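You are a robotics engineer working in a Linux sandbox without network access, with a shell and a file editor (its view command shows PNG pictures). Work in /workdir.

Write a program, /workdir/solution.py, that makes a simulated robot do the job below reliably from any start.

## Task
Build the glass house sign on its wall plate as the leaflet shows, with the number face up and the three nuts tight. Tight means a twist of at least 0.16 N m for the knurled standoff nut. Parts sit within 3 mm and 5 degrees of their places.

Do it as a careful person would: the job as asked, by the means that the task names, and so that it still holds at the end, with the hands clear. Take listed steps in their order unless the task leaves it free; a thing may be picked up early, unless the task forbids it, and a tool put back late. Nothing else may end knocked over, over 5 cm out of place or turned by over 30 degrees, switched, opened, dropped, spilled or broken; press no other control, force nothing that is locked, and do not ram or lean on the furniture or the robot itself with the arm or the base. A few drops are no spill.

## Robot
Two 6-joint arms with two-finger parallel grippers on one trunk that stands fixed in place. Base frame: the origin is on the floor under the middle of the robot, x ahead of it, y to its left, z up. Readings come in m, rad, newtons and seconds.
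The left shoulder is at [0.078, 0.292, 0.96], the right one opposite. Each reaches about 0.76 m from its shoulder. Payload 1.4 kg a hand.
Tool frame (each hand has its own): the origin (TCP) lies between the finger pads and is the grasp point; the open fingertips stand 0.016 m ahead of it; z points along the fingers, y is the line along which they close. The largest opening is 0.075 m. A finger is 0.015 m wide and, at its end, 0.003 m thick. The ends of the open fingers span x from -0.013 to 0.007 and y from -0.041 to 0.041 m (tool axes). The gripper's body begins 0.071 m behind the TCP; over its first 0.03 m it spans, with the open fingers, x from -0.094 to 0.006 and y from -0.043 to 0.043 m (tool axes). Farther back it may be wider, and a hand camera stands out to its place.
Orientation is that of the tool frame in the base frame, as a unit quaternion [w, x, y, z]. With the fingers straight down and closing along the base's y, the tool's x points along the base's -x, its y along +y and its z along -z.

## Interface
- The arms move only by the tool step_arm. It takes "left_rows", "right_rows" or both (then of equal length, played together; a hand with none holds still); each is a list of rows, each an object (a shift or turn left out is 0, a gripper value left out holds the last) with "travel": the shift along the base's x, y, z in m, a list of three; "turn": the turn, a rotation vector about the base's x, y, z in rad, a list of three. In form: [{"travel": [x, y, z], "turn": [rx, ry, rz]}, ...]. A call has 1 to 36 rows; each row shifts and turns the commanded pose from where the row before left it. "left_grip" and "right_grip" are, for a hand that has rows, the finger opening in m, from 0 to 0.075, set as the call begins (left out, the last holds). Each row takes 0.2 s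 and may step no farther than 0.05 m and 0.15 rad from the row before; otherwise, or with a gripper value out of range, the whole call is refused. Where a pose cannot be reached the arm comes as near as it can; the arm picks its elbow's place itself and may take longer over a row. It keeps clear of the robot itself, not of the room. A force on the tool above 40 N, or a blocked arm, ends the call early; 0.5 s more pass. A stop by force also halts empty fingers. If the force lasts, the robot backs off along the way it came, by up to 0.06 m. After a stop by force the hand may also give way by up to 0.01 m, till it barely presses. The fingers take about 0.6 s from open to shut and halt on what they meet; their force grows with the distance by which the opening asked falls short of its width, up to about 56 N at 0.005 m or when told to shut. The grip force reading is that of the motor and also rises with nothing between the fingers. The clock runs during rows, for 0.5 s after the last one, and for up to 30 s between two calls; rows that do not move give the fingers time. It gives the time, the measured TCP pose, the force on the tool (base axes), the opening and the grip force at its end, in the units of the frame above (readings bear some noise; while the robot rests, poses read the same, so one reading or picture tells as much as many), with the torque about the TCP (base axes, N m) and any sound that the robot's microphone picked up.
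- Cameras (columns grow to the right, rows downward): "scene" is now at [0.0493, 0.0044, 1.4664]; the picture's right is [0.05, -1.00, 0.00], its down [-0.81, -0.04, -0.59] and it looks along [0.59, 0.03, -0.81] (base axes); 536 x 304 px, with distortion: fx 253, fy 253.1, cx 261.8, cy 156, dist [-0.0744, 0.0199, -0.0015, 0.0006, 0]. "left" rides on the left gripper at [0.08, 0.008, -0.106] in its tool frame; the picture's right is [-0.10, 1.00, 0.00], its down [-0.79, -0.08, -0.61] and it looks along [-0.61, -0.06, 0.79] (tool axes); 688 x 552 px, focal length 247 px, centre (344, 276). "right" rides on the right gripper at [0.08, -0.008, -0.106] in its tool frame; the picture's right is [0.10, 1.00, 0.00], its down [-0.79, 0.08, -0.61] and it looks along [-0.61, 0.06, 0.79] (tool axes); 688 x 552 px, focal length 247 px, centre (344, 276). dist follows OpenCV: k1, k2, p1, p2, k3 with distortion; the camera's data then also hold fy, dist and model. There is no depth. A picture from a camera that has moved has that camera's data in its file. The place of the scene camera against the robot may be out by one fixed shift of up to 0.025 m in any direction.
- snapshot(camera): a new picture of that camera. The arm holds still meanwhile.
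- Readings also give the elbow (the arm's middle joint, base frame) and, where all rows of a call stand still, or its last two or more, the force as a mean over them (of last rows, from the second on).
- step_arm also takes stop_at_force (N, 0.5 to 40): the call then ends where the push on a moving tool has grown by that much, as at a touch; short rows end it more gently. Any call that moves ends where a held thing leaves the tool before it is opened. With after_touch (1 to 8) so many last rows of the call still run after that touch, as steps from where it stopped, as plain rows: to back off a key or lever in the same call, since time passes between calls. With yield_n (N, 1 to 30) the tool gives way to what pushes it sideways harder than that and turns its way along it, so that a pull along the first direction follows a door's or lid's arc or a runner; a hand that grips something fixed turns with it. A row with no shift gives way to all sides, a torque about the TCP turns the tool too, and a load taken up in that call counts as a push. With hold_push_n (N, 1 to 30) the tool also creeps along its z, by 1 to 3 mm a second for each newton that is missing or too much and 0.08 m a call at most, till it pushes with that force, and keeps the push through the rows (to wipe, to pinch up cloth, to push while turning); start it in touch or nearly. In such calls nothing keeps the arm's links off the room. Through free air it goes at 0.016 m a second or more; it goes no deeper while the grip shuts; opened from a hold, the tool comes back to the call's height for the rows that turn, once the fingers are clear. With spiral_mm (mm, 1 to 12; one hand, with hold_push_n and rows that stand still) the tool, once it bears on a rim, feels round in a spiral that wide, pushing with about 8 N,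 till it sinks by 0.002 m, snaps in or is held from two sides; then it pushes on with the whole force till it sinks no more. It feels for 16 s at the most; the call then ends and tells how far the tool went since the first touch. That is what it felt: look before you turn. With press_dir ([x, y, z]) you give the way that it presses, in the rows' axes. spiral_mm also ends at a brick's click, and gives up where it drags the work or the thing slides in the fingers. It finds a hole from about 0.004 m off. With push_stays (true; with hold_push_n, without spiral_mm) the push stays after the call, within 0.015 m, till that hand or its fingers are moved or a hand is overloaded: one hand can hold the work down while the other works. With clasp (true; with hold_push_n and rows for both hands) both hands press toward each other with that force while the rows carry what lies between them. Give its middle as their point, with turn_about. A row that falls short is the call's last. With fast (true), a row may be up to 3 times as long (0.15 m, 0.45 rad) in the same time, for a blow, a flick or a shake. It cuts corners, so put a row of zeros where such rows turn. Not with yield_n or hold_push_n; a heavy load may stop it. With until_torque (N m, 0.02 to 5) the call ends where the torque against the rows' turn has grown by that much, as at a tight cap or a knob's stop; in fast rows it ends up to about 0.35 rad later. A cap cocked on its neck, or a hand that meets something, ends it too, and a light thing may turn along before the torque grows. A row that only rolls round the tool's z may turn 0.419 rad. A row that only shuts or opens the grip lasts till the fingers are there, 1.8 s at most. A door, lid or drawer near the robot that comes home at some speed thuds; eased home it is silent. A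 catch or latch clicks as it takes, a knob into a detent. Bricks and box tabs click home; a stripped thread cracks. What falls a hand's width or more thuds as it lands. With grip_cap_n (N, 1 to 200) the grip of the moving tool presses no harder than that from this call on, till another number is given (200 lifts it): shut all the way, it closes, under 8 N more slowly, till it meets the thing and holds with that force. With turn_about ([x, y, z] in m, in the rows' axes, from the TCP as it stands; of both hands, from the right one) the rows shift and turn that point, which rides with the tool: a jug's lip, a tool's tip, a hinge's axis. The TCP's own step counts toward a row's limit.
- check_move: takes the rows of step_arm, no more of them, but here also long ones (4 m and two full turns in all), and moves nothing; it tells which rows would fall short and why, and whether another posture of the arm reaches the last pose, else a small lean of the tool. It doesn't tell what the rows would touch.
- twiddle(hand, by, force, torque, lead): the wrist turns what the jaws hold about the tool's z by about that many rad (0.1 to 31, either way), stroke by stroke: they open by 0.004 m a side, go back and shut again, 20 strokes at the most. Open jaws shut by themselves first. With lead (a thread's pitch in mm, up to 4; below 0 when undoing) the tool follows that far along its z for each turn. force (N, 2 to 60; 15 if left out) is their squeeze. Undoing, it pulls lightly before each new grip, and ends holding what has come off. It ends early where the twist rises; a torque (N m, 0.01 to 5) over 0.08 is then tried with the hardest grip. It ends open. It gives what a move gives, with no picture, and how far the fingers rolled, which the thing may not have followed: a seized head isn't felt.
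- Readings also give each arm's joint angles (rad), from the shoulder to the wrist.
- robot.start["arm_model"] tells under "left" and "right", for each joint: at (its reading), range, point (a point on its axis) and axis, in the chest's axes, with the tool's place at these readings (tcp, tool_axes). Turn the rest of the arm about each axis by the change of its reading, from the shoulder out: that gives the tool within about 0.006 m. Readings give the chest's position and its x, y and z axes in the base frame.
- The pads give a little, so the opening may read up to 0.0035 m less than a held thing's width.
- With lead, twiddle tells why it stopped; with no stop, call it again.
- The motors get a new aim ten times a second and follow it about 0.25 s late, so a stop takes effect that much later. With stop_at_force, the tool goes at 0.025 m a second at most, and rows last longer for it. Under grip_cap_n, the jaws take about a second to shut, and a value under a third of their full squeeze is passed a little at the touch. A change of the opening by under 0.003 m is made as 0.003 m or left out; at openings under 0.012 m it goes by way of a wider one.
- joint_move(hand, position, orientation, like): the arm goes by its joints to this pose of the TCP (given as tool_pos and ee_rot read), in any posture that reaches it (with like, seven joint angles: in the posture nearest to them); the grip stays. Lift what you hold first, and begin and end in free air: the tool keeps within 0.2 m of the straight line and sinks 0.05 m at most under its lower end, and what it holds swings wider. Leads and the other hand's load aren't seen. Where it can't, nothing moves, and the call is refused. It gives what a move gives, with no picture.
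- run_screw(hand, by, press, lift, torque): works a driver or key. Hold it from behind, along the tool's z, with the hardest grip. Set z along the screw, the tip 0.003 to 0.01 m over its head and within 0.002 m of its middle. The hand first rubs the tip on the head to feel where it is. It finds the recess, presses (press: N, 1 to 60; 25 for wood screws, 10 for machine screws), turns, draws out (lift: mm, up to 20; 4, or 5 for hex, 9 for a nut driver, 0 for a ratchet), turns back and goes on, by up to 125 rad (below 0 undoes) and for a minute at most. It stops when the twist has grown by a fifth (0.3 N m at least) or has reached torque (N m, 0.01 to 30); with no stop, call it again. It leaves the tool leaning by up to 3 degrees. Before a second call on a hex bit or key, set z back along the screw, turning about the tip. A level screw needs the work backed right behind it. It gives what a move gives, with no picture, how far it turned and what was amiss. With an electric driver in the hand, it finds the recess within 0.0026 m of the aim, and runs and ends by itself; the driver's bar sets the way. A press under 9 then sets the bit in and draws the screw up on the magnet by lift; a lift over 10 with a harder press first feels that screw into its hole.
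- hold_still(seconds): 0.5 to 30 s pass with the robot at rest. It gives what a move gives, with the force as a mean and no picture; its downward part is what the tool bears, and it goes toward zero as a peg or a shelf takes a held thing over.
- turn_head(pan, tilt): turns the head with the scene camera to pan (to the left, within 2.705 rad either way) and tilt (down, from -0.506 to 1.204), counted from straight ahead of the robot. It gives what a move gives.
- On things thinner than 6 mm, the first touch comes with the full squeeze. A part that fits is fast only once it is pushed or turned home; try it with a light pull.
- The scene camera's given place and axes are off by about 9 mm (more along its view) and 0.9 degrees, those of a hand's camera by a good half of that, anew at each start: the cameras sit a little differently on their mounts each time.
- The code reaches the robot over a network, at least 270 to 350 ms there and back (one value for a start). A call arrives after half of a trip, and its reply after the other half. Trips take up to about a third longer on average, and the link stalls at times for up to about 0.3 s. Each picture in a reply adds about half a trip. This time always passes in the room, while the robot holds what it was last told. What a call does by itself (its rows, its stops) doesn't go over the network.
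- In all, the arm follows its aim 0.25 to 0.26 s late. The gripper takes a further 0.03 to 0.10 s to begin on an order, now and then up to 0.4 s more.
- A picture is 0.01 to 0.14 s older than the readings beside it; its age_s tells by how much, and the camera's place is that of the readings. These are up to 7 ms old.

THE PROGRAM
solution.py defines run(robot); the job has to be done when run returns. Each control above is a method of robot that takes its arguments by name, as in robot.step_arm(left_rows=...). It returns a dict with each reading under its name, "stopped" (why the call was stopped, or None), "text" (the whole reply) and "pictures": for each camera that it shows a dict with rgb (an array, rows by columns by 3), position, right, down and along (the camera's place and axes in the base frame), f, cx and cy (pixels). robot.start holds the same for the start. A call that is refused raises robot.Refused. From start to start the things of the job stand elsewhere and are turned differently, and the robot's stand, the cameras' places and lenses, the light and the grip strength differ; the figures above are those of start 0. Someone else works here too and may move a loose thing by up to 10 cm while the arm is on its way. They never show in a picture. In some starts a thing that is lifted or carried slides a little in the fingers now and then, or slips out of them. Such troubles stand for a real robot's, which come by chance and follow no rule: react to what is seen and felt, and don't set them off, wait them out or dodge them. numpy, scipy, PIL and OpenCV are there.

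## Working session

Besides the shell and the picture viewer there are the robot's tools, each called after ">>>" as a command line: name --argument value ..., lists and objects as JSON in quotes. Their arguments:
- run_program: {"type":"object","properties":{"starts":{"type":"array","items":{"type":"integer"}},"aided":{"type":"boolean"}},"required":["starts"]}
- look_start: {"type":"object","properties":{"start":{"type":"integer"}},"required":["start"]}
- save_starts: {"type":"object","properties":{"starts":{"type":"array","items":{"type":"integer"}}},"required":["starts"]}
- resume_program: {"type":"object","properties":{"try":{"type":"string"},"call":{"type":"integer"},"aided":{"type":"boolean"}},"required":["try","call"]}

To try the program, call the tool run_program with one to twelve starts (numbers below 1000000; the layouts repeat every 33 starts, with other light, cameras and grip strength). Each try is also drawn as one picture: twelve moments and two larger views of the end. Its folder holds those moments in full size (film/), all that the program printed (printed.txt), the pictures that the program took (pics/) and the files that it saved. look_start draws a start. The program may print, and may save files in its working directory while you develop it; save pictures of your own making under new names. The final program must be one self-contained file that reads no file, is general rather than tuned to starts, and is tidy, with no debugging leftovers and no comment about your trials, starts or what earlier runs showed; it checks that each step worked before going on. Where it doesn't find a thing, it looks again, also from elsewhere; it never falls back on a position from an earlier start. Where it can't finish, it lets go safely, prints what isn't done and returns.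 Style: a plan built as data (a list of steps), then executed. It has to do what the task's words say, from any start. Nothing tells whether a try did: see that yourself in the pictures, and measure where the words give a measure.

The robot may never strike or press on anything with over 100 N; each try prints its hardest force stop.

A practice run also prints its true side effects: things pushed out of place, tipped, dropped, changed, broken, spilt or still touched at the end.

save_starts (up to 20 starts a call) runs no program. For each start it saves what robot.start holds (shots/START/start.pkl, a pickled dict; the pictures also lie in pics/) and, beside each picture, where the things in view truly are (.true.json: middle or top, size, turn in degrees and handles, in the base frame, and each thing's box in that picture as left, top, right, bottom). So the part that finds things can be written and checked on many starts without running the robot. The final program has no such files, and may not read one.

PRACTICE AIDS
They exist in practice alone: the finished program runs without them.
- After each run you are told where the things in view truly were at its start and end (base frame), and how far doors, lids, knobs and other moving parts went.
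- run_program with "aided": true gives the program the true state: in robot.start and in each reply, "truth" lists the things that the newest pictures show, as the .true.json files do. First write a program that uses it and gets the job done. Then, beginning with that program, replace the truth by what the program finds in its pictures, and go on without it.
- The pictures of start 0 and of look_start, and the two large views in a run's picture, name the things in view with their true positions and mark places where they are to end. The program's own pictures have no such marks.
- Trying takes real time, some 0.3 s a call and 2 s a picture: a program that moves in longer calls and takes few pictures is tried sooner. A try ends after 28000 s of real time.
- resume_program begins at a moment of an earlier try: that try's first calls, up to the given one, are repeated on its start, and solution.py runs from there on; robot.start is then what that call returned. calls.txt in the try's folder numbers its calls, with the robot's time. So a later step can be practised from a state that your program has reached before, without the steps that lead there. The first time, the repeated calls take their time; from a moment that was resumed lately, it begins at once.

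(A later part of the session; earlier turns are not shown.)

```bash
cd /workdir && cat job.py | sed -n 420,800p
```

```text
    def report(self, what, part, holes):  # DEV
        place = self.plate.world().inv() @ part.world()  # DEV
        note("  " + what, *[fmt(place(point) - STUDS[stud]) for point, stud in holes], truth(self, part) if what != "down" else "")  # DEV
  # DEV
    def thread(self, arm, part, over, holes, sunk):
        """Gets a held part so far down over the studs' tips. Where it stays on top of them, it is turned a little and tried again."""
        top = STUD_TOP + FOOT[part.name]
        self.watch(arm, part, tag="over")
        for twist in (0, 0, 4, -8, 12, -16, 20, -24, 12, 0):
            part.pose = part.pose @ Pose(R=rot(np.radians(twist) * Z))
            self.move(arm, straight(arm.tool.pose, over(top + 0.005)), gain=0.7)
            for _ in range(4):
                self.watch(arm, part, tag="aim")
                self.report("aim", part, holes)  # DEV
                off, heights = self.misses(part, holes)
                if off < 0.0018 and np.ptp(heights) < 0.003:
                    break
                self.nudge(arm, over(top + 0.004).minus(arm.tool.pose) * np.repeat([0.85, 0.6], 3))
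            self.lower(arm, part, over, holes, top - 0.0045, top - sunk - 0.0005)
            if self.misses(part, holes)[1].max() < top - 0.001:
                self.watch(arm, part, tag="fed")
                self.report("fed", part, holes)  # DEV
                off, heights = self.misses(part, holes)
                if heights.max() < top - sunk and off < (0.002 if len(holes) == 1 else 0.004):
                    return
            self.rise(arm, 0.012, gain=0.7)
            self.plate.doubt = self.plate.doubt + resting(0.5, 0.5)
        raise Trouble(f"the {part.name} doesn't go over the stud")

    def slip_on(self, kind, stud):
        """Sees to it that a barrel, a bush or a nut is on a stud, first setting it upright if it has fallen over."""
        for _ in range(6):
            self.gather()
            if self.mounted(kind, stud):
                return
            part = next(p for p in self.parts if p.name == kind and p.stud is None)
            plan = self.plan_grasp(part, stud) if part.axis()[2] > 0.7 else None
            if plan:
                self.carry(part, stud, *plan)
                return
            arm, R, opening, put = self.plan_shift(part)
            self.pick(arm, part, R, opening)
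            self.put_down(arm, part, put)
        raise Trouble(f"the {kind} doesn't come to stand")

    def carry(self, part, stud, arm, pitch, take, put, release):
        """Takes an upright part and puts it on a stud, while the other hand's camera watches from the side."""
        kind, other, R = part.name, self.other(arm), facing(put, pitch)
        note("plan", kind, stud, arm.side, pitch, round(take), round(put), release)  # DEV
        self.pick(arm, part, facing(take, pitch))

        def over(height):
            upright = rot(np.cross(R @ part.pose.R[:, 2], Z)) @ R
            return arm.eased(Pose(self.stud(stud, height) - upright @ part.pose.p, upright), self.stud(stud, height))

        top = STUD_TOP + FOOT[kind]
        watch = self.watch_pose(arm, [over(top + 0.02), over(top - 0.02)], self.stud(stud, STUD_TOP), 0.045)
        self.travel({arm: over(top + 0.018), other: watch}, {other: OPEN})
        self.thread(arm, part, over, [(0 * X, stud)], 0.0014 if kind == "nut" else 0.0025)
        if kind == "nut":
            self.move(arm, swing(arm.tool.pose, self.stud(stud, STUD_TOP), FIRST_TURN))
        else:
            self.move(arm, straight(arm.tool.pose, over(release), 0.008))
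        self.mount(part, stud, STUD_TOP - 0.0025 if kind == "nut" else SEAT[kind])
        self.rise(arm, 0.025, grip=AJAR, pause=3)
        self.plate.doubt = self.plate.doubt + resting(0.5, 0.5)
        part.doubt = part.doubt + spread([0, 0, 1], 0)
        views = self.look([arm, other], {part: [lattice((slide(Z), 0.004, 0.001))]}, tag="done")
        note("  done", fmt(part.pose.p - STUDS[stud]), "%.2f" % (agreement(views, [part]) or 0), truth(self, part), truth(self, self.plate), fmt(self.plate.pose.minus(Pose())))  # DEV
        self.expect(part, views, 0.45 if kind == "nut" else 0.3)
        if kind not in TWO_ENDED:
            self.mount(part, stud, SEAT[kind])

    def rim_room(self, arm, disc, place, hold):
        """How much room the arm has for a hold on a disc at this place, and the way out from it in the tool's axes."""
        arm.load = (WEIGHT[disc.name], hold.inv().p)
        room = arm.room([place @ hold, shifted(place @ hold, 0.06 * Z)], -0.05)
        arm.load = NO_LOAD
        rim = hold.inv()(disc.cloud())
        if room < -0.05 or gap(self.hand(arm, RIM_AJAR), rim) < 0.003 or self.clearance(arm, place @ hold, RIM_AJAR, [disc]) < 0.003:
            return -1, None
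        best = (-1, None)
        for angle in np.radians([0, 30, -30, 60, -60]):
            way = hold.R.T @ rot(angle * Z) @ unit(hold([-0.003, 0, 0.008]) * [1, 1, 0])
            out = next((d * way for d in np.arange(0.03, 0.075, 0.004) if gap(self.hand(arm, 0), rim - d * way) > 0.011), None)
            if out is not None and all(self.clearance(arm, place @ hold @ Pose(f * out), RIM_AJAR, [disc]) > 0.003 for f in (1, 0.5)):
                best = max(best, (min(room, arm.room([place @ hold @ Pose(out)]), 0.08), out), key=lambda item: item[0])
        return best

    def plan_disc(self, disc):
        """Chooses a hand and a hold on a disc's rim that serve both where it lies and over the studs.

        Where none does, the plan is to turn the disc first where it lies."""
        places = {height: Pose(self.plate.world()(height * Z)) for height in RELEASE[disc.name]}
        places["here"], (low, high) = Pose(disc.world().p), RELEASE[disc.name]
        angle = heading(self.plate.world().R[:, 0]) - heading(disc.world().R[:, 0])

        def hold(yaw, aside, roll):
            R, inward = facing(yaw, 90, roll), rot(np.radians(yaw + aside) * Z) @ X
            return Pose(HEIGHT[disc.name] / 2 * Z - (RADIUS[disc.name] - 0.014) * inward - R @ [-0.003, 0, 0.008], R)

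        @lru_cache(None)
        def room(place, arm, *how):
            return self.rim_room(arm, disc, places[place], hold(*how))

        def awkward(choice):
            arm, yaw, aside, _ = choice
            across = (places["here"].p[1] - places[low].p[1]) * arm.sign < -0.05
            return abs(yaw - np.mean([arm.bearing(places[end].p) for end in ("here", low)])) / 30 + abs(aside) / 25 + 2 * across

        choices = sorted(product(self.arms, range(-85, 86, 5), range(-100, 101, 10), (-90, 90)), key=awkward)

        def find(end, by, spare):
            for arm, yaw, *how in choices:
                start, stop = ("here", arm, yaw, *how), (end, arm, yaw + 5 * round(by / 5), *how)
                if room(*stop)[0] > spare and room(*start)[0] > spare:
                    note("   hold", end, round(by), arm.side, yaw, *how, "%.2f %.2f" % (room(*start)[0], room(*stop)[0]))  # DEV
                    pose = disc.world().inv() @ places["here"] @ hold(yaw, *how)
                    return DiscPlan(arm, pose, room(*start)[1], room(*stop)[1], *((None, by) if end == "here" else (end, None)))
            return None

        turns = (15, -15, 30, -30, 45, -45, 60, -60) if disc.parent is self.board else ()
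        for spare, end, firsts in ((0.07, low, [0]), (0.04, low, [0]), (0.07, low, turns), (0.05, high, [0, *turns]), (0.04, low, turns),
                                   (0.015, low, [0]), (0.015, high, [0]), (0.015, low, turns), (-0.04, low, [0]), (-0.04, high, [0])):
            for first in firsts:
                plan = find(end, angle - first, spare)
                if plan and first:
                    plan = find("here", first, spare) or find("here", 15 * np.sign(first), spare)
                if plan:
                    return plan
        raise Trouble(f"no hand can take the {disc.name} disc to the studs")

    def disc(self, kind):
        return next(part for part in self.parts if part.name == kind)

    def lay_disc(self, kind):
        """Sees to it that a disc lies on the barrels."""
        self.gather()
        disc = self.disc(kind)
        for _ in range(7):
            if disc.parent is self.plate:
                return
            plan = self.plan_disc(disc)
            self.take_rim(disc, plan)
            if plan.turn is None:
                self.carry_disc(disc, plan)
            else:
                self.move(plan.arm, swing(plan.arm.tool.pose, disc.world().p, plan.turn), pace=0.012)
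                self.leave_disc(plan.arm, disc, self.board, disc.home.p[2])
                find_turn(self.peer(disc.world().p), disc, 0.25)
        raise Trouble(f"the {kind} disc doesn't come to lie handily")

    def carry_disc(self, disc, plan):
        """Lifts a disc that is held by its rim and lowers it over the three studs, while the other hand's camera watches."""
        kind, arm, other = disc.name, plan.arm, self.other(plan.arm)
        holes = [(point, stud) for stud, point in enumerate(STUDS)]

        def over(height):
            place = self.plate.world() @ Pose(height * Z)
            return arm.eased(place @ disc.pose.inv(), place.p)

        arm.load = (WEIGHT[kind], disc.pose.p)
        self.rise(arm, 0.04, gain=0.9, wait=1)
        self.look([arm], {disc: []}, tag="disc up")
        watch = self.watch_pose(arm, [over(STUD_TOP + 0.03), over(SEAT[kind])], self.plate.world()(STUD_TOP * Z), 0.12)
        self.travel({arm: over(STUD_TOP + 0.03), other: watch}, {other: OPEN}, pace=0.025)
        self.thread(arm, disc, over, holes, 0.003)
        self.move(arm, straight(arm.tool.pose, over(plan.release + 0.004), 0.006))
        self.centre(arm, disc, over, holes, plan.release)
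        arm.way_out = plan.way_out
        self.leave_disc(arm, disc, self.plate, SEAT[kind])
        views = self.look([arm, other], {disc: [lattice((slide(X), 0.004, 0.001), (slide(Y), 0.004, 0.001), (turn(Z), 0.06, 0.02))]}, tag="disc done")
        self.report("done", disc, holes)  # DEV
        self.expect(disc, views, 0.35)
        if self.misses(disc, holes)[0] > 0.005:
            self.lose(disc)
            raise Trouble(f"the {kind} disc doesn't lie on the barrels")

    def centre(self, arm, disc, over, holes, height):
        """Brings a held disc to hover just over a height, with its holes well centred on the studs."""
        for _ in range(6):
            self.watch(arm, disc, tag="disc low")
            self.report("low", disc, holes)  # DEV
            off, heights = self.misses(disc, holes)
            if off < (0.0006 if disc.name == "clear" else 0.0012) and heights.min() < height + 0.0017:
                break
            hover = np.clip(heights.mean(), height + 0.0008, max(heights.mean() - 0.003, height + 0.0013))
            self.nudge(arm, over(hover).minus(arm.tool.pose) * np.repeat([0.8, 0.5], 3))

    def gauge(self, kind):
        """How far the highest of the three mounted parts of a kind stands over its seat, seen from both sides."""
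        parts = [self.mounted(kind, stud) for stud in range(3)]
        for part in parts:
            self.mount(part, part.stud, SEAT[kind] + 0.0018 * (kind == "bush"))
            part.doubt = spread([0.5, 0.5, 2], 0.02)
        views = self.peer(self.plate.world()(SEAT["nut"] * Z))
        for part in parts:
            best = self.on_stud([View(view.picture, view.camera, [b for b in view.bodies if b is not part]) for view in views], kind, part.stud)
            self.mount(part, part.stud, self.plate.world().inv()(best.pose.p)[2])
            note("  gauge", kind, part.stud, "%.1f %.0f %.2f" % (part.pose.p[2] * 1e3, *best[:2]), truth(self, part))  # DEV
            if best.score < 0.25:
                self.lose(part)
                raise Trouble(f"a {kind} is missing from its stud")
        return max(part.pose.p[2] for part in parts) - SEAT[kind]

    def stir_glass(self, ways):
        """Lays the shut fingers on the middle of the clear disc and slides it to and fro along these ways (degrees)."""
        point = self.plate.world()((SEAT["clear"] + HEIGHT["clear"]) * Z)
        choices = ((arm, pitch, self.best_yaw(arm, [point + 0.04 * Z, point + 0.002 * Z], pitch, 0, [self.disc("clear")], spare))
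                   for spare in (0.11, 0.06, 0.02) for pitch in (45, 50, 55, 60)
                   for arm in sorted(self.arms, key=lambda a: np.linalg.norm(a.pivots[0] - point)))
        arm, pitch, yaw = next((choice for choice in choices if choice[2] is not None), (None, None, None))
        if arm is None:
            raise Trouble("no hand gets to the middle of the glass")
        R = facing(yaw, pitch)
        self.visit(arm, apex_at(point + 0.025 * Z, R), 0)
        self.look([arm], tag="stir")
        self.move(arm, straight(arm.tool.pose, apex_at(point + 0.002 * Z, R)), gain=0.7)
        note("  stir", arm.side, pitch, round(yaw), fmt(arm.tool.pose.minus(apex_at(point, R))))  # DEV
        drags = [0 * X] + [side * rot(np.radians(way) * Z) @ X for way in ways for side in (1, -1)] + [0 * X]
        stops = [arm.aim] + [arm.pushing(apex_at(point + 0.002 * drag, R), DRAG * drag - PRESS * Z) for drag in drags] + [arm.aim]
        if STATE.get("trace"):  # DEV
            for a, b in zip(stops, stops[1:]):  # DEV
                self.play({arm: list(np.linspace(a, b, 9)[1:])}); self.picture(arm.side)  # DEV
                note("   drag", fmt(arm.tool.pose.minus(apex_at(point, R))), arm.force, truth(self, self.disc("clear")), truth(self, self.plate), *[truth(self, self.mounted("bush", i)) for i in range(3)])  # DEV
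            stops = [arm.aim] * 2  # DEV
        self.play({arm: [aim for a, b in zip(stops, stops[1:]) for aim in np.linspace(a, b, 9)[1:]]})
        self.rise(arm, 0.03)
        for body in (self.plate, self.disc("clear")):
            body.doubt = body.doubt + resting(1, 1)

    def seat_bushes(self):
        """Where a bush rests on the glass beside its hole, shifts the clear disc till the bush drops in."""
        self.lay_disc("clear")
        for stud in range(3):
            self.slip_on("bush", stud)
        for ways in ((0, 90), (135, 45), (60, 160, 110), None):
            if self.gauge("bush") < FOOT["bush"] / 2:
                for stud in range(3):
                    self.mount(self.mounted("bush", stud), stud, SEAT["bush"])
                return
            if ways:
                self.stir_glass(ways)
        raise Trouble("a bush doesn't go into the glass")

    def plan_strokes(self, nut):
        """Chooses the hand, its lean and the widest range of yaws in which it can turn a nut."""
        choices = []
        points = [self.stud(nut.stud, height) for height in (STUD_TOP + 0.02, SEAT["nut"])]
        skip = [self.plate] + [part for part in self.parts if part.stud == nut.stud]
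        for arm, pitch, spare in product(self.arms, (45, 50, 55, 60, 65), (0.11, 0.07, 0.04)):
            yaws = []
            for way in (1, -1):
                for yaw in arm.bearing(points[0]) + way * np.arange(0, 46, 5):
                    poses = [apex_at(point, facing(yaw, pitch)) for point in points]
                    if arm.room(poses, spare) < spare or self.clearance(arm, poses[1], AJAR, skip) < 0.004:
                        break
                    yaws.append(yaw)
            if len(yaws) > 5:
                choices.append((np.ptp(yaws) - pitch / 2 + 500 * spare, arm.side, pitch, max(yaws), min(yaws), spare))
        if not choices:
            raise Trouble("no hand can turn the nut")
        _, side, pitch, first, last = max(choices)[:5]
        note("strokes", side, pitch, round(first), round(last), max(choices)[5])  # DEV
        return self.arms[side == "right"], pitch, first, last

    def screw_on(self, stud):
        """Puts a nut on a stud and turns it, stroke by stroke, till it holds against the pads with the twist asked for."""
        self.slip_on("nut", stud)
        nut = self.mounted("nut", stud)
        arm, pitch, first, last = self.plan_strokes(nut)
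        descent = LEAD * (first - last) / 360

        def at(yaw):
            return apex_at(self.stud(stud, SEAT["nut"] + 0.004), facing(yaw, pitch))

        def round_to(end, grip, **options):
            start = heading(arm.tool.pose.R[:, 2])
            self.move(arm, [at(yaw) for yaw in np.linspace(start, end, int(abs(end - start) / 7.5) + 2)[1:]], grip, pace=0.045, **options)

        def stroke(force, look):
            """Turns the nut with this grip till the stroke ends or the pads slip, and gives the twist read at the end."""
            round_to(first, AJAR, pause=3, gain=0.5)
            if look:
                nut.doubt = nut.doubt + spread([0, 0, 1], 0)
                self.expect(nut, self.look([arm], {nut: []}, tag="nut"), 0.15)
            self.settle(arm, at(first), 0.003)
            was = nut_yaw(self, nut)  # DEV
            round_to(last, 0, pause=5, wait=2, grip_cap_n=force)
            if arm.opening < 2 * RADIUS["nut"] - 0.0036:
                self.lose(nut)
                raise Trouble("the nut has come off its stud")
            nut.pose.p[2] = max(nut.pose.p[2] - descent, SEAT["nut"])
            twist = (arm.torque + np.cross(arm.tool.pose.p - self.stud(stud, 0), arm.force))[2]
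            note("stroke", force, "nut %.0f" % ((nut_yaw(self, nut) - was - 10) % -360 + 10), "twist %.2f" % twist, "est %.1f" % (nut.pose.p[2] * 1e3), arm.force, STATE["reply"][arm.side + "_gripper_force"], truth(self, nut), truth(self, self.plate), STATE["reply"]["time"])  # DEV
            return twist

        self.visit(arm, shifted(at((first + last) / 2), 0.03 * Z), AJAR)
        self.look([arm], {nut: []}, tag="nut")
        self.move(arm, straight(arm.tool.pose, at((first + last) / 2)), gain=0.7)
        expected, held = (nut.pose.p[2] - SEAT["nut"] + LEAD) / descent, 0
        # A light grip can't pass on much twist, so the reading then shows the joints' friction.
        idle = np.mean([stroke(8, True) for _ in range(2)])
        for count in range(int(expected + 3 * LEAD / descent)):
            held += stroke(48 if count < expected else 200, count % 6 == 5) > idle + TWIST
            if held == 2:
                self.grip(arm, AJAR, wait=4)
                self.rise(arm, 0.03)
                self.mount(nut, stud, SEAT["nut"])
                self.plate.doubt = self.plate.doubt + resting(0.7, 1.5)
                return
        raise Trouble("the nut doesn't come tight")

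    def inspect(self):
        """Checks that the nuts are all the way down, and turns on any that seems not to be."""
        for _ in range(2):
            self.gather()
            for stud in range(3):
                nut = self.mounted("nut", stud)
                if not nut or nut.pose.p[2] > SEAT["nut"] + 0.002:
                    self.screw_on(stud)
            if self.gauge("nut") <= 0.002:
                return
        raise Trouble("a nut stands high on its stud")

    def stand_clear(self):
        self.travel({arm: self.park(arm) for arm in self.arms}, {arm: OPEN for arm in self.arms})


PLAN = ([("find the board", Job.find_board), ("check the hand cameras", Job.calibrate), ("look over the kit", Job.survey)]
        + [(f"long barrel on stud {i + 1}", Job.slip_on, "long", i) for i in range(3)]
        + [("green disc", Job.lay_disc, "green")]
        + [(f"short barrel on stud {i + 1}", Job.slip_on, "short", i) for i in range(3)]
        + [("clear disc, number up", Job.lay_disc, "clear")]
        + [(f"bush on stud {i + 1}", Job.slip_on, "bush", i) for i in range(3)]
        + [("bushes down in the glass", Job.seat_bushes)]
        + [(f"nut tight on stud {i + 1}", Job.screw_on, i) for i in range(3)]
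        + [("last look at the sign", Job.inspect)])


def attempt(job, name, action, *arguments):
    """Tells whether an action went through, and prints why if it didn't."""
    try:
        action(job, *arguments)
    except Exception as trouble:
        if not isinstance(trouble, Trouble): note(__import__("traceback").format_exc())  # DEV
        print(f"{name}: {trouble}")
        note("TROUBLE", name, trouble, STATE["reply"].get("time"))  # DEV
        dump(job)  # DEV
        return False
    return True


def carry_out(job, step):
    """Tries a step several times, and frees the hands after each try that goes wrong."""
    for _ in range(4):
        if attempt(job, *step):
            return True
        if not any(attempt(job, "free the hands", Job.free_hands) for _ in range(3)):
            break
    return False


def run(robot):
    job = Job(robot)
    for i, step in enumerate(PLAN):
        note("##", i, step[0])  # DEV
        if not carry_out(job, step):
            print("Not done: " + "; ".join(name for name, *_ in PLAN[i:]))
            break
        checkpoint(job, "%02d" % i)  # DEV
    else:
        print("The sign is built and its nuts are tight.")
    attempt(job, "stand clear", Job.stand_clear)
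```

```bash
cd /workdir && cat cell.py
```

```text
from find import *
from devlog import *  # DEV

TRAVEL_HEIGHT = 0.147
# How far before and above a point the fingertips stand for a close look at it, and the hand's pitch; the best first.
PEERS = [(0, 0.05, 28), (0.02, 0.06, 38), (0.05, 0.09, 42), (0.09, 0.09, 40), (0.09, 0.14, 45), (0.14, 0.11, 40), (0.19, 0.13, 40)]


class Trouble(Exception):
    """A step has not worked."""


def apex_at(point, R):
    """The tool pose that has the fingertips' lowest corner at a point."""
    return Pose(point - R @ [np.clip(-0.001 - 0.028 * R[2, 0], -0.008, 0.006), 0, 0.016], R)


def shifted(pose, by):
    return Pose(pose.p + by, pose.R)


def straight(a, b, step=0.012):
    """Poses on the straight way from a to b."""
    d = b.minus(a)
    n = int(max(np.linalg.norm(d[:3]) / step, np.linalg.norm(d[3:]) / 0.2)) + 1
    return [a.moved(d * (i + 1) / n) for i in range(n)]


def swing(pose, axis, angle):
    """Poses on the way round an upright axis, by so many degrees."""
    n = int(abs(angle) / 7.5) + 1
    return [Pose(axis, rot(np.radians(angle) * (i + 1) / n * Z)) @ Pose(-axis) @ pose for i in range(n)]


def gap(solids, points):
    """How far the points keep from the convex solids."""
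    return min(outside(solid, points).min() for solid in solids)


class Cell:
    """The robot, its model of the work place, and the means to move and to look."""

    def __init__(self, robot):
        self.robot = robot
        self.arms = [Arm(robot.start, side) for side in ("left", "right")]
        self.board = Body("board", Pose(MAT_TOP * Z), None, board_shapes())
        self.plate = Body("plate", Pose(PLATE_PLACE), self.board, plate_shapes(), resting(1, 0.7))
        self.parts = [Part(kind, Pose(rest_place(kind, i)), self.board) for kind in RADIUS for i in range(1 if kind in POSTS else 3)]
        self.lost = []

    def things(self):
        return [self.board, self.plate] + self.parts

    def bodies(self):
        return self.things() + [arm.tool for arm in self.arms]

    def other(self, arm):
        return self.arms[arm is self.arms[0]]

    def held(self, arm):
        return [part for part in self.parts if part.parent is arm.tool]

    def lose(self, part):
        """Takes a part out of the model till it is found again."""
        part.hand_over(self.board, part.doubt)
        self.parts.remove(part)
        self.lost.append(part)

    def hand(self, arm, opening):
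        return gripper_shapes(round(opening, 3)) + arm.fittings

    def cloud(self, arm):
        """Points on the hand and on what it holds, in the tool's frame."""
        return np.concatenate([s.cloud for s in self.hand(arm, 0.05)] + [part.pose(part.cloud()) for part in self.held(arm)])

    def clearance(self, arm, pose, opening, skip=()):
        """How far the hand at this pose keeps from the things on the table."""
        solids = self.hand(arm, opening)
        corners, least, cloud = pose(np.concatenate([s.cloud for s in solids])), 1.0, []
        for body in self.things():
            if body not in skip and body.parent not in [a.tool for a in self.arms]:
                place = body.world()
                least = min(least, gap(body.solids(), place.inv()(corners)))
                cloud.append(place(body.cloud()))
        return min(least, gap(solids, pose.inv()(np.concatenate(cloud))))

    def apart(self, poses):
        """How far the two hands at these poses keep from each other, with what they hold."""
        return min(gap(self.hand(arm, 0.05), (poses[arm].inv() @ poses[self.other(arm)])(self.cloud(self.other(arm)))) for arm in poses)

    def play(self, aims, grips=None, gain=0.0, wait=0, **options):
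        """Sends joint aims to the arms. Tells whether they were played to their end."""
        rows = {arm: arm.rows(a) for arm, a in aims.items()}
        count = max(len(r) for r in rows.values()) + wait
        ways = {arm: a[-1] - ([arm.aim] + a)[-2] for arm, a in aims.items()}
        for first in range(0, count, 36):
            call = dict(options)
            for arm in aims:
                call[arm.side + "_rows"] = (rows[arm] + [{}] * (count - len(rows[arm])))[first:first + 36]
                if grips and arm in grips:
                    call[arm.side + "_grip"] = grips[arm]
            reply = self.robot.step_arm(**call)
            for arm in self.arms:
                arm.read(reply)
            if reply["stopped"] or "out of reach" in reply["text"]:
                self.come_to_rest(aims, "left the tool" in reply["text"])
                return False
        for arm in aims:
            arm.aim = aims[arm][-1]
            arm.learn(ways[arm], gain)
        return True

    def come_to_rest(self, arms, slipped):
        """Waits for these arms after a stop, which has left their aims where they stood."""
        reply = self.robot.hold_still(seconds=0.5)
        for arm in arms:
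            arm.load = NO_LOAD if slipped else arm.load
            arm.read(reply)
            arm.aim = arm.q - arm.sag(arm.q)
        for part in (part for arm in arms for part in self.held(arm) if slipped):
            self.lose(part)
            raise Trouble(f"the {part.name} has slipped out of the fingers")

    def route(self, arm, poses, q):
        path = []
        for pose in poses:
            q, room = arm.solve(pose, q)
            if room < -0.1:
                note("unreachable", pose.p, q)  # DEV
                raise Trouble(f"the {arm.side} hand can't reach {np.round(pose.p, 2)}")
            path.append(q)
        return path

    def move(self, arm, poses, grip=None, pause=0, pace=0.02, **options):
        """Takes an arm through these tool poses, after a pause of so many rows in which the fingers may work."""
        aims = [arm.aim] * pause + arm.aims(self.route(arm, poses, arm.now()), pace)
        return self.play({arm: aims}, None if grip is None else {arm: grip}, **options)

    def nudge(self, arm, move, gain=0.4):
        """Makes a small move of the tool from where it stands."""
        aim = arm.nudged(move)
        rows = int(np.linalg.norm(move[:3]) / 0.0035) + 1
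        return self.play({arm: list(np.linspace(arm.aim, aim, rows + 1)[1:])}, gain=gain)

    def unload(self, arm):
        """Lets what a hand carries sink onto its support."""
        aim, arm.load = arm.aim + arm.sag(arm.q), NO_LOAD
        self.play({arm: list(np.linspace(arm.aim, aim, 4)[1:])})

    def settle(self, arm, pose, within, tries=6):
        """Nudges the tool to within so many m of a pose (along x, y and z), as far as the readings tell."""
        misses = []  # DEV
        for _ in range(tries):
            miss = pose.minus(arm.tool.pose)
            misses.append(fmt(miss[:3]))  # DEV
            if (np.abs(miss[:3]) < within).all() or not self.nudge(arm, miss * np.repeat([0.85, 0.4], 3)):
                break
        note("  settle", arm.side, *misses)  # DEV

    def rise(self, arm, height, **options):
        """Takes a hand straight up."""
        self.move(arm, straight(arm.tool.pose, arm.eased(shifted(arm.tool.pose, height * Z), arm.tool.pose.p)), **options)

    def grip(self, arm, opening, wait=2, **options):
        return self.play({arm: [arm.aim]}, {arm: opening}, wait=wait, **options)

    def raised(self, arm, q):
        """Joint angles near q at which the hand and its load pass over everything on the board."""
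        pose = arm.chain(q)[0]
        short = self.board.pose.p[2] + TRAVEL_HEIGHT + 0.004 * arm.load[0] - pose(self.cloud(arm))[:, 2].min()
        home = unit((arm.pivots[0] - pose.p) * [1, 1, 0])
        for back in np.arange(0, 0.1, 0.01) if short > 0 else ():
            higher, room = arm.solve(shifted(pose, short * Z + back * home), q)
            if room > 0.01:
                return higher
        return q

    def overhead(self, arm, goal):
        """Joint angles that lead straight up, across and straight down to a tool pose."""
        first, last = arm.now(), self.route(arm, [goal], NEUTRAL)[0]
        if np.abs(last - first).max() < 0.02:
            return [last]
        path = []
        for q in (first, last):
            low, high = arm.chain(q)[0], arm.chain(self.raised(arm, q))[0]
            path.append([q] + [arm.solve(pose, q)[0] for pose in straight(low, high, 0.04)])
        across = np.linspace(path[0][-1], path[1][-1], int(np.abs(path[0][-1] - path[1][-1]).max() / 0.35) + 2)[1:-1]
        path = path[0] + [self.raised(arm, q) for q in across] + path[1][::-1]
        return [q for q, before in zip(path[1:], path) if np.abs(q - before).max() > 1e-3]

    def staggered(self, goals, pace):
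        """Aims that take both hands to their goals, one waiting for the other if need be, and whether they keep well apart."""
        ways = [[arm.aim] + arm.aims(self.overhead(arm, goals[arm]), pace) for arm in self.arms]
        cargo = [np.concatenate([[0 * X]] + [part.pose(part.cloud()) for part in self.held(arm)])[::3] for arm in self.arms]
        left, right = ([arm.balls(q, points) for q in way] for arm, way, points in zip(self.arms, ways, cargo))
        gaps = np.array([[(cdist(a, b) - r[:, None] - s).min() for b, s in right] for a, r in left])
        enough = min(0.06, gaps[0, 0], gaps[-1, -1]) - 0.005

        def least(waits):
            rows = [np.clip(np.arange(sum(gaps.shape)) - wait, 0, n - 1) for wait, n in zip(waits, gaps.shape)]
            return min(gaps[tuple(rows)].min(), enough)

        waits = max(((n * first, n * (1 - first)) for n in range(max(gaps.shape)) for first in (0, 1)), key=least)
        if any(waits) or least(waits) < enough: note("  stagger", waits, "%.0f %.0f %.0f" % (least((0, 0)) * 1e3, least(waits) * 1e3, enough * 1e3))  # DEV
        return {arm: way[:1] * wait + way[1:] for arm, way, wait in zip(self.arms, ways, waits)}, least(waits) >= enough

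    def travel(self, goals, grips=None, pace=0.042):
        """Takes both hands over the work to these poses, by way of their parks where they would get in each other's way."""
        def go(aims, grips):
            if not self.play(aims, grips, gain=0.8, wait=1):
                raise Trouble("a hand was stopped on its way")

        aims, apart = self.staggered(goals, pace)
        if not apart:
            go(self.staggered({arm: arm.tool.pose if self.held(arm) else self.park(arm) for arm in self.arms}, pace)[0], None)
            aims = self.staggered(goals, pace)[0]
        go(aims, grips)

    def park(self, arm):
        return Pose([0.33, 0.37 * arm.sign, self.board.pose.p[2] + 0.24], facing(0, 35))

    def visit(self, arm, pose, grip=None):
        """Takes one hand to a pose, and the other out of its way."""
        self.travel({arm: pose, self.other(arm): self.park(self.other(arm))}, None if grip is None else {arm: grip})

    def picture(self, camera):
        return Picture(self.robot.snapshot(camera=camera)["pictures"][camera])

    def locate(self, view, tool):
        """Fits a hand's pose to its picture, searching the wider the less is known of it."""
        pose, doubt = tool.pose, tool.doubt
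        reach = min(36, 3000 * np.sqrt(np.diag(doubt)[:3].max()))
        trials = [(reach, 0 * X)] + [(max(reach, 24), reach / 1800 * way) for way in (0 * X, X, -X, Y, -Y, Z, -Z)]
        results = []
        for reach, shift in trials:
            tool.pose = shifted(pose, shift)
            if reach > 6:
                aim_camera(view, tool, reach)
            fit([view], {tool: (pose, doubt * (4 if results else 1))}, (9, 6, 4, 3) if reach > 12 else (5, 3))
            results.append(((agreement([view]) or 0) - 0.12 * bool(results), tool.pose))
            if results[-1][0] > (0.5 if reach > 12 else 0.36):
                break
        if len(results) > 1: note("  trials", *["%.2f" % r[0] for r in results])  # DEV
        tool.pose = max(results, key=lambda result: result[0])[1]
        if tool.pose is not results[0][1]:
            tool.doubt = 4 * doubt

    def look(self, arms, seek=None, tag=""):
        """Takes pictures with these hands and fits their poses and those of the things in view.

        seek gives, for some bodies, the moves by which they may have left the model's place."""
        views = [View(self.picture(arm.side), arm.camera, self.bodies()) for arm in arms]
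        record(self, "state", tag, len(arms))  # DEV
        expected = {arm.tool: arm.tool.pose for arm in arms}
        for arm, view in zip(arms, views):
            self.locate(view, arm.tool)
        for body, moves in (seek or {}).items():
            before = body.pose
            for some in moves:
                scan(views, body, some, toll=0.1)
            if np.abs(body.pose.minus(before)).max() > 1e-6:
                note("  moved", body.name, fmt(body.pose.minus(before)))  # DEV
                body.doubt = 25 * body.doubt
        in_view = {view.bodies[i] for view in views for i in view.owner} | {self.plate}
        priors = {tool: (pose, tool.doubt) for tool, pose in expected.items()}
        priors.update({body: (body.pose, body.doubt) for body in self.things()[1:] if body in in_view or body in (seek or ())})
        cov = fit(views, priors, (4, 3, 2, 2), swell=0.5)
        record(self, "fitted", tag, len(arms), views, priors, seek)  # DEV
        for body in priors:
            floor = spread(0.05, 0.01) if body in expected else spread(0.25, 0.25)
            body.doubt = cov[body] + np.minimum(floor, np.diag(np.maximum(np.diag(body.doubt - cov[body]), 0)))
        for arm, view in zip(arms, views):
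            share = agreement([view]) or 0
            if share < 0.25:
                arm.tool.pose = expected[arm.tool]
                raise Trouble(f"the {arm.side} camera doesn't make out the board")
            if share > 0.33:
                arm.sighted()
        return views

    def kept(self, views):
        """These views with the hands fixed where they now are, for use after they have moved on."""
        hands = [Body(arm.side, arm.tool.pose, None, arm.tool.shapes) for arm in self.arms]
        return [View(view.picture, Body("camera", view.camera.world()), self.things() + hands) for view in views]

    def look_out(self, x, y, z, yaw, pitch):
        """Looks with both hands, the left from this place over the board and the right from its mirror image."""
        goals = {arm: arm.drawn_in(apex_at(self.board.pose([x, y * arm.sign, z]), facing(yaw * arm.sign, pitch))) for arm in self.arms}
        self.travel(goals, {arm: OPEN for arm in self.arms})
        return self.kept(self.look(self.arms, tag="out"))

    def peer(self, point):
        """Looks down on a point from close by, with each hand that gets there."""
        views = []
        for arm in sorted(self.arms, key=lambda a: np.linalg.norm(a.tool.pose.p - point)):
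            for (back, up, pitch), aside in product(PEERS, (0, 25, -25)):
                R = facing(arm.bearing(point) - arm.sign * aside, pitch)
                pose = apex_at(point + up * Z - back * unit(R[:, 2] * [1, 1, 0]), R)
                sight = View(None, Body("camera", pose @ arm.camera.pose), [self.board])
                if arm.room([pose], 0.05) > 0.05 and self.clearance(arm, pose, OPEN) > 0.02 and sight.clear(point[None])[0]:
                    self.visit(arm, pose, OPEN)
                    views += self.kept(self.look([arm], tag="peer"))
                    break
        return views
```

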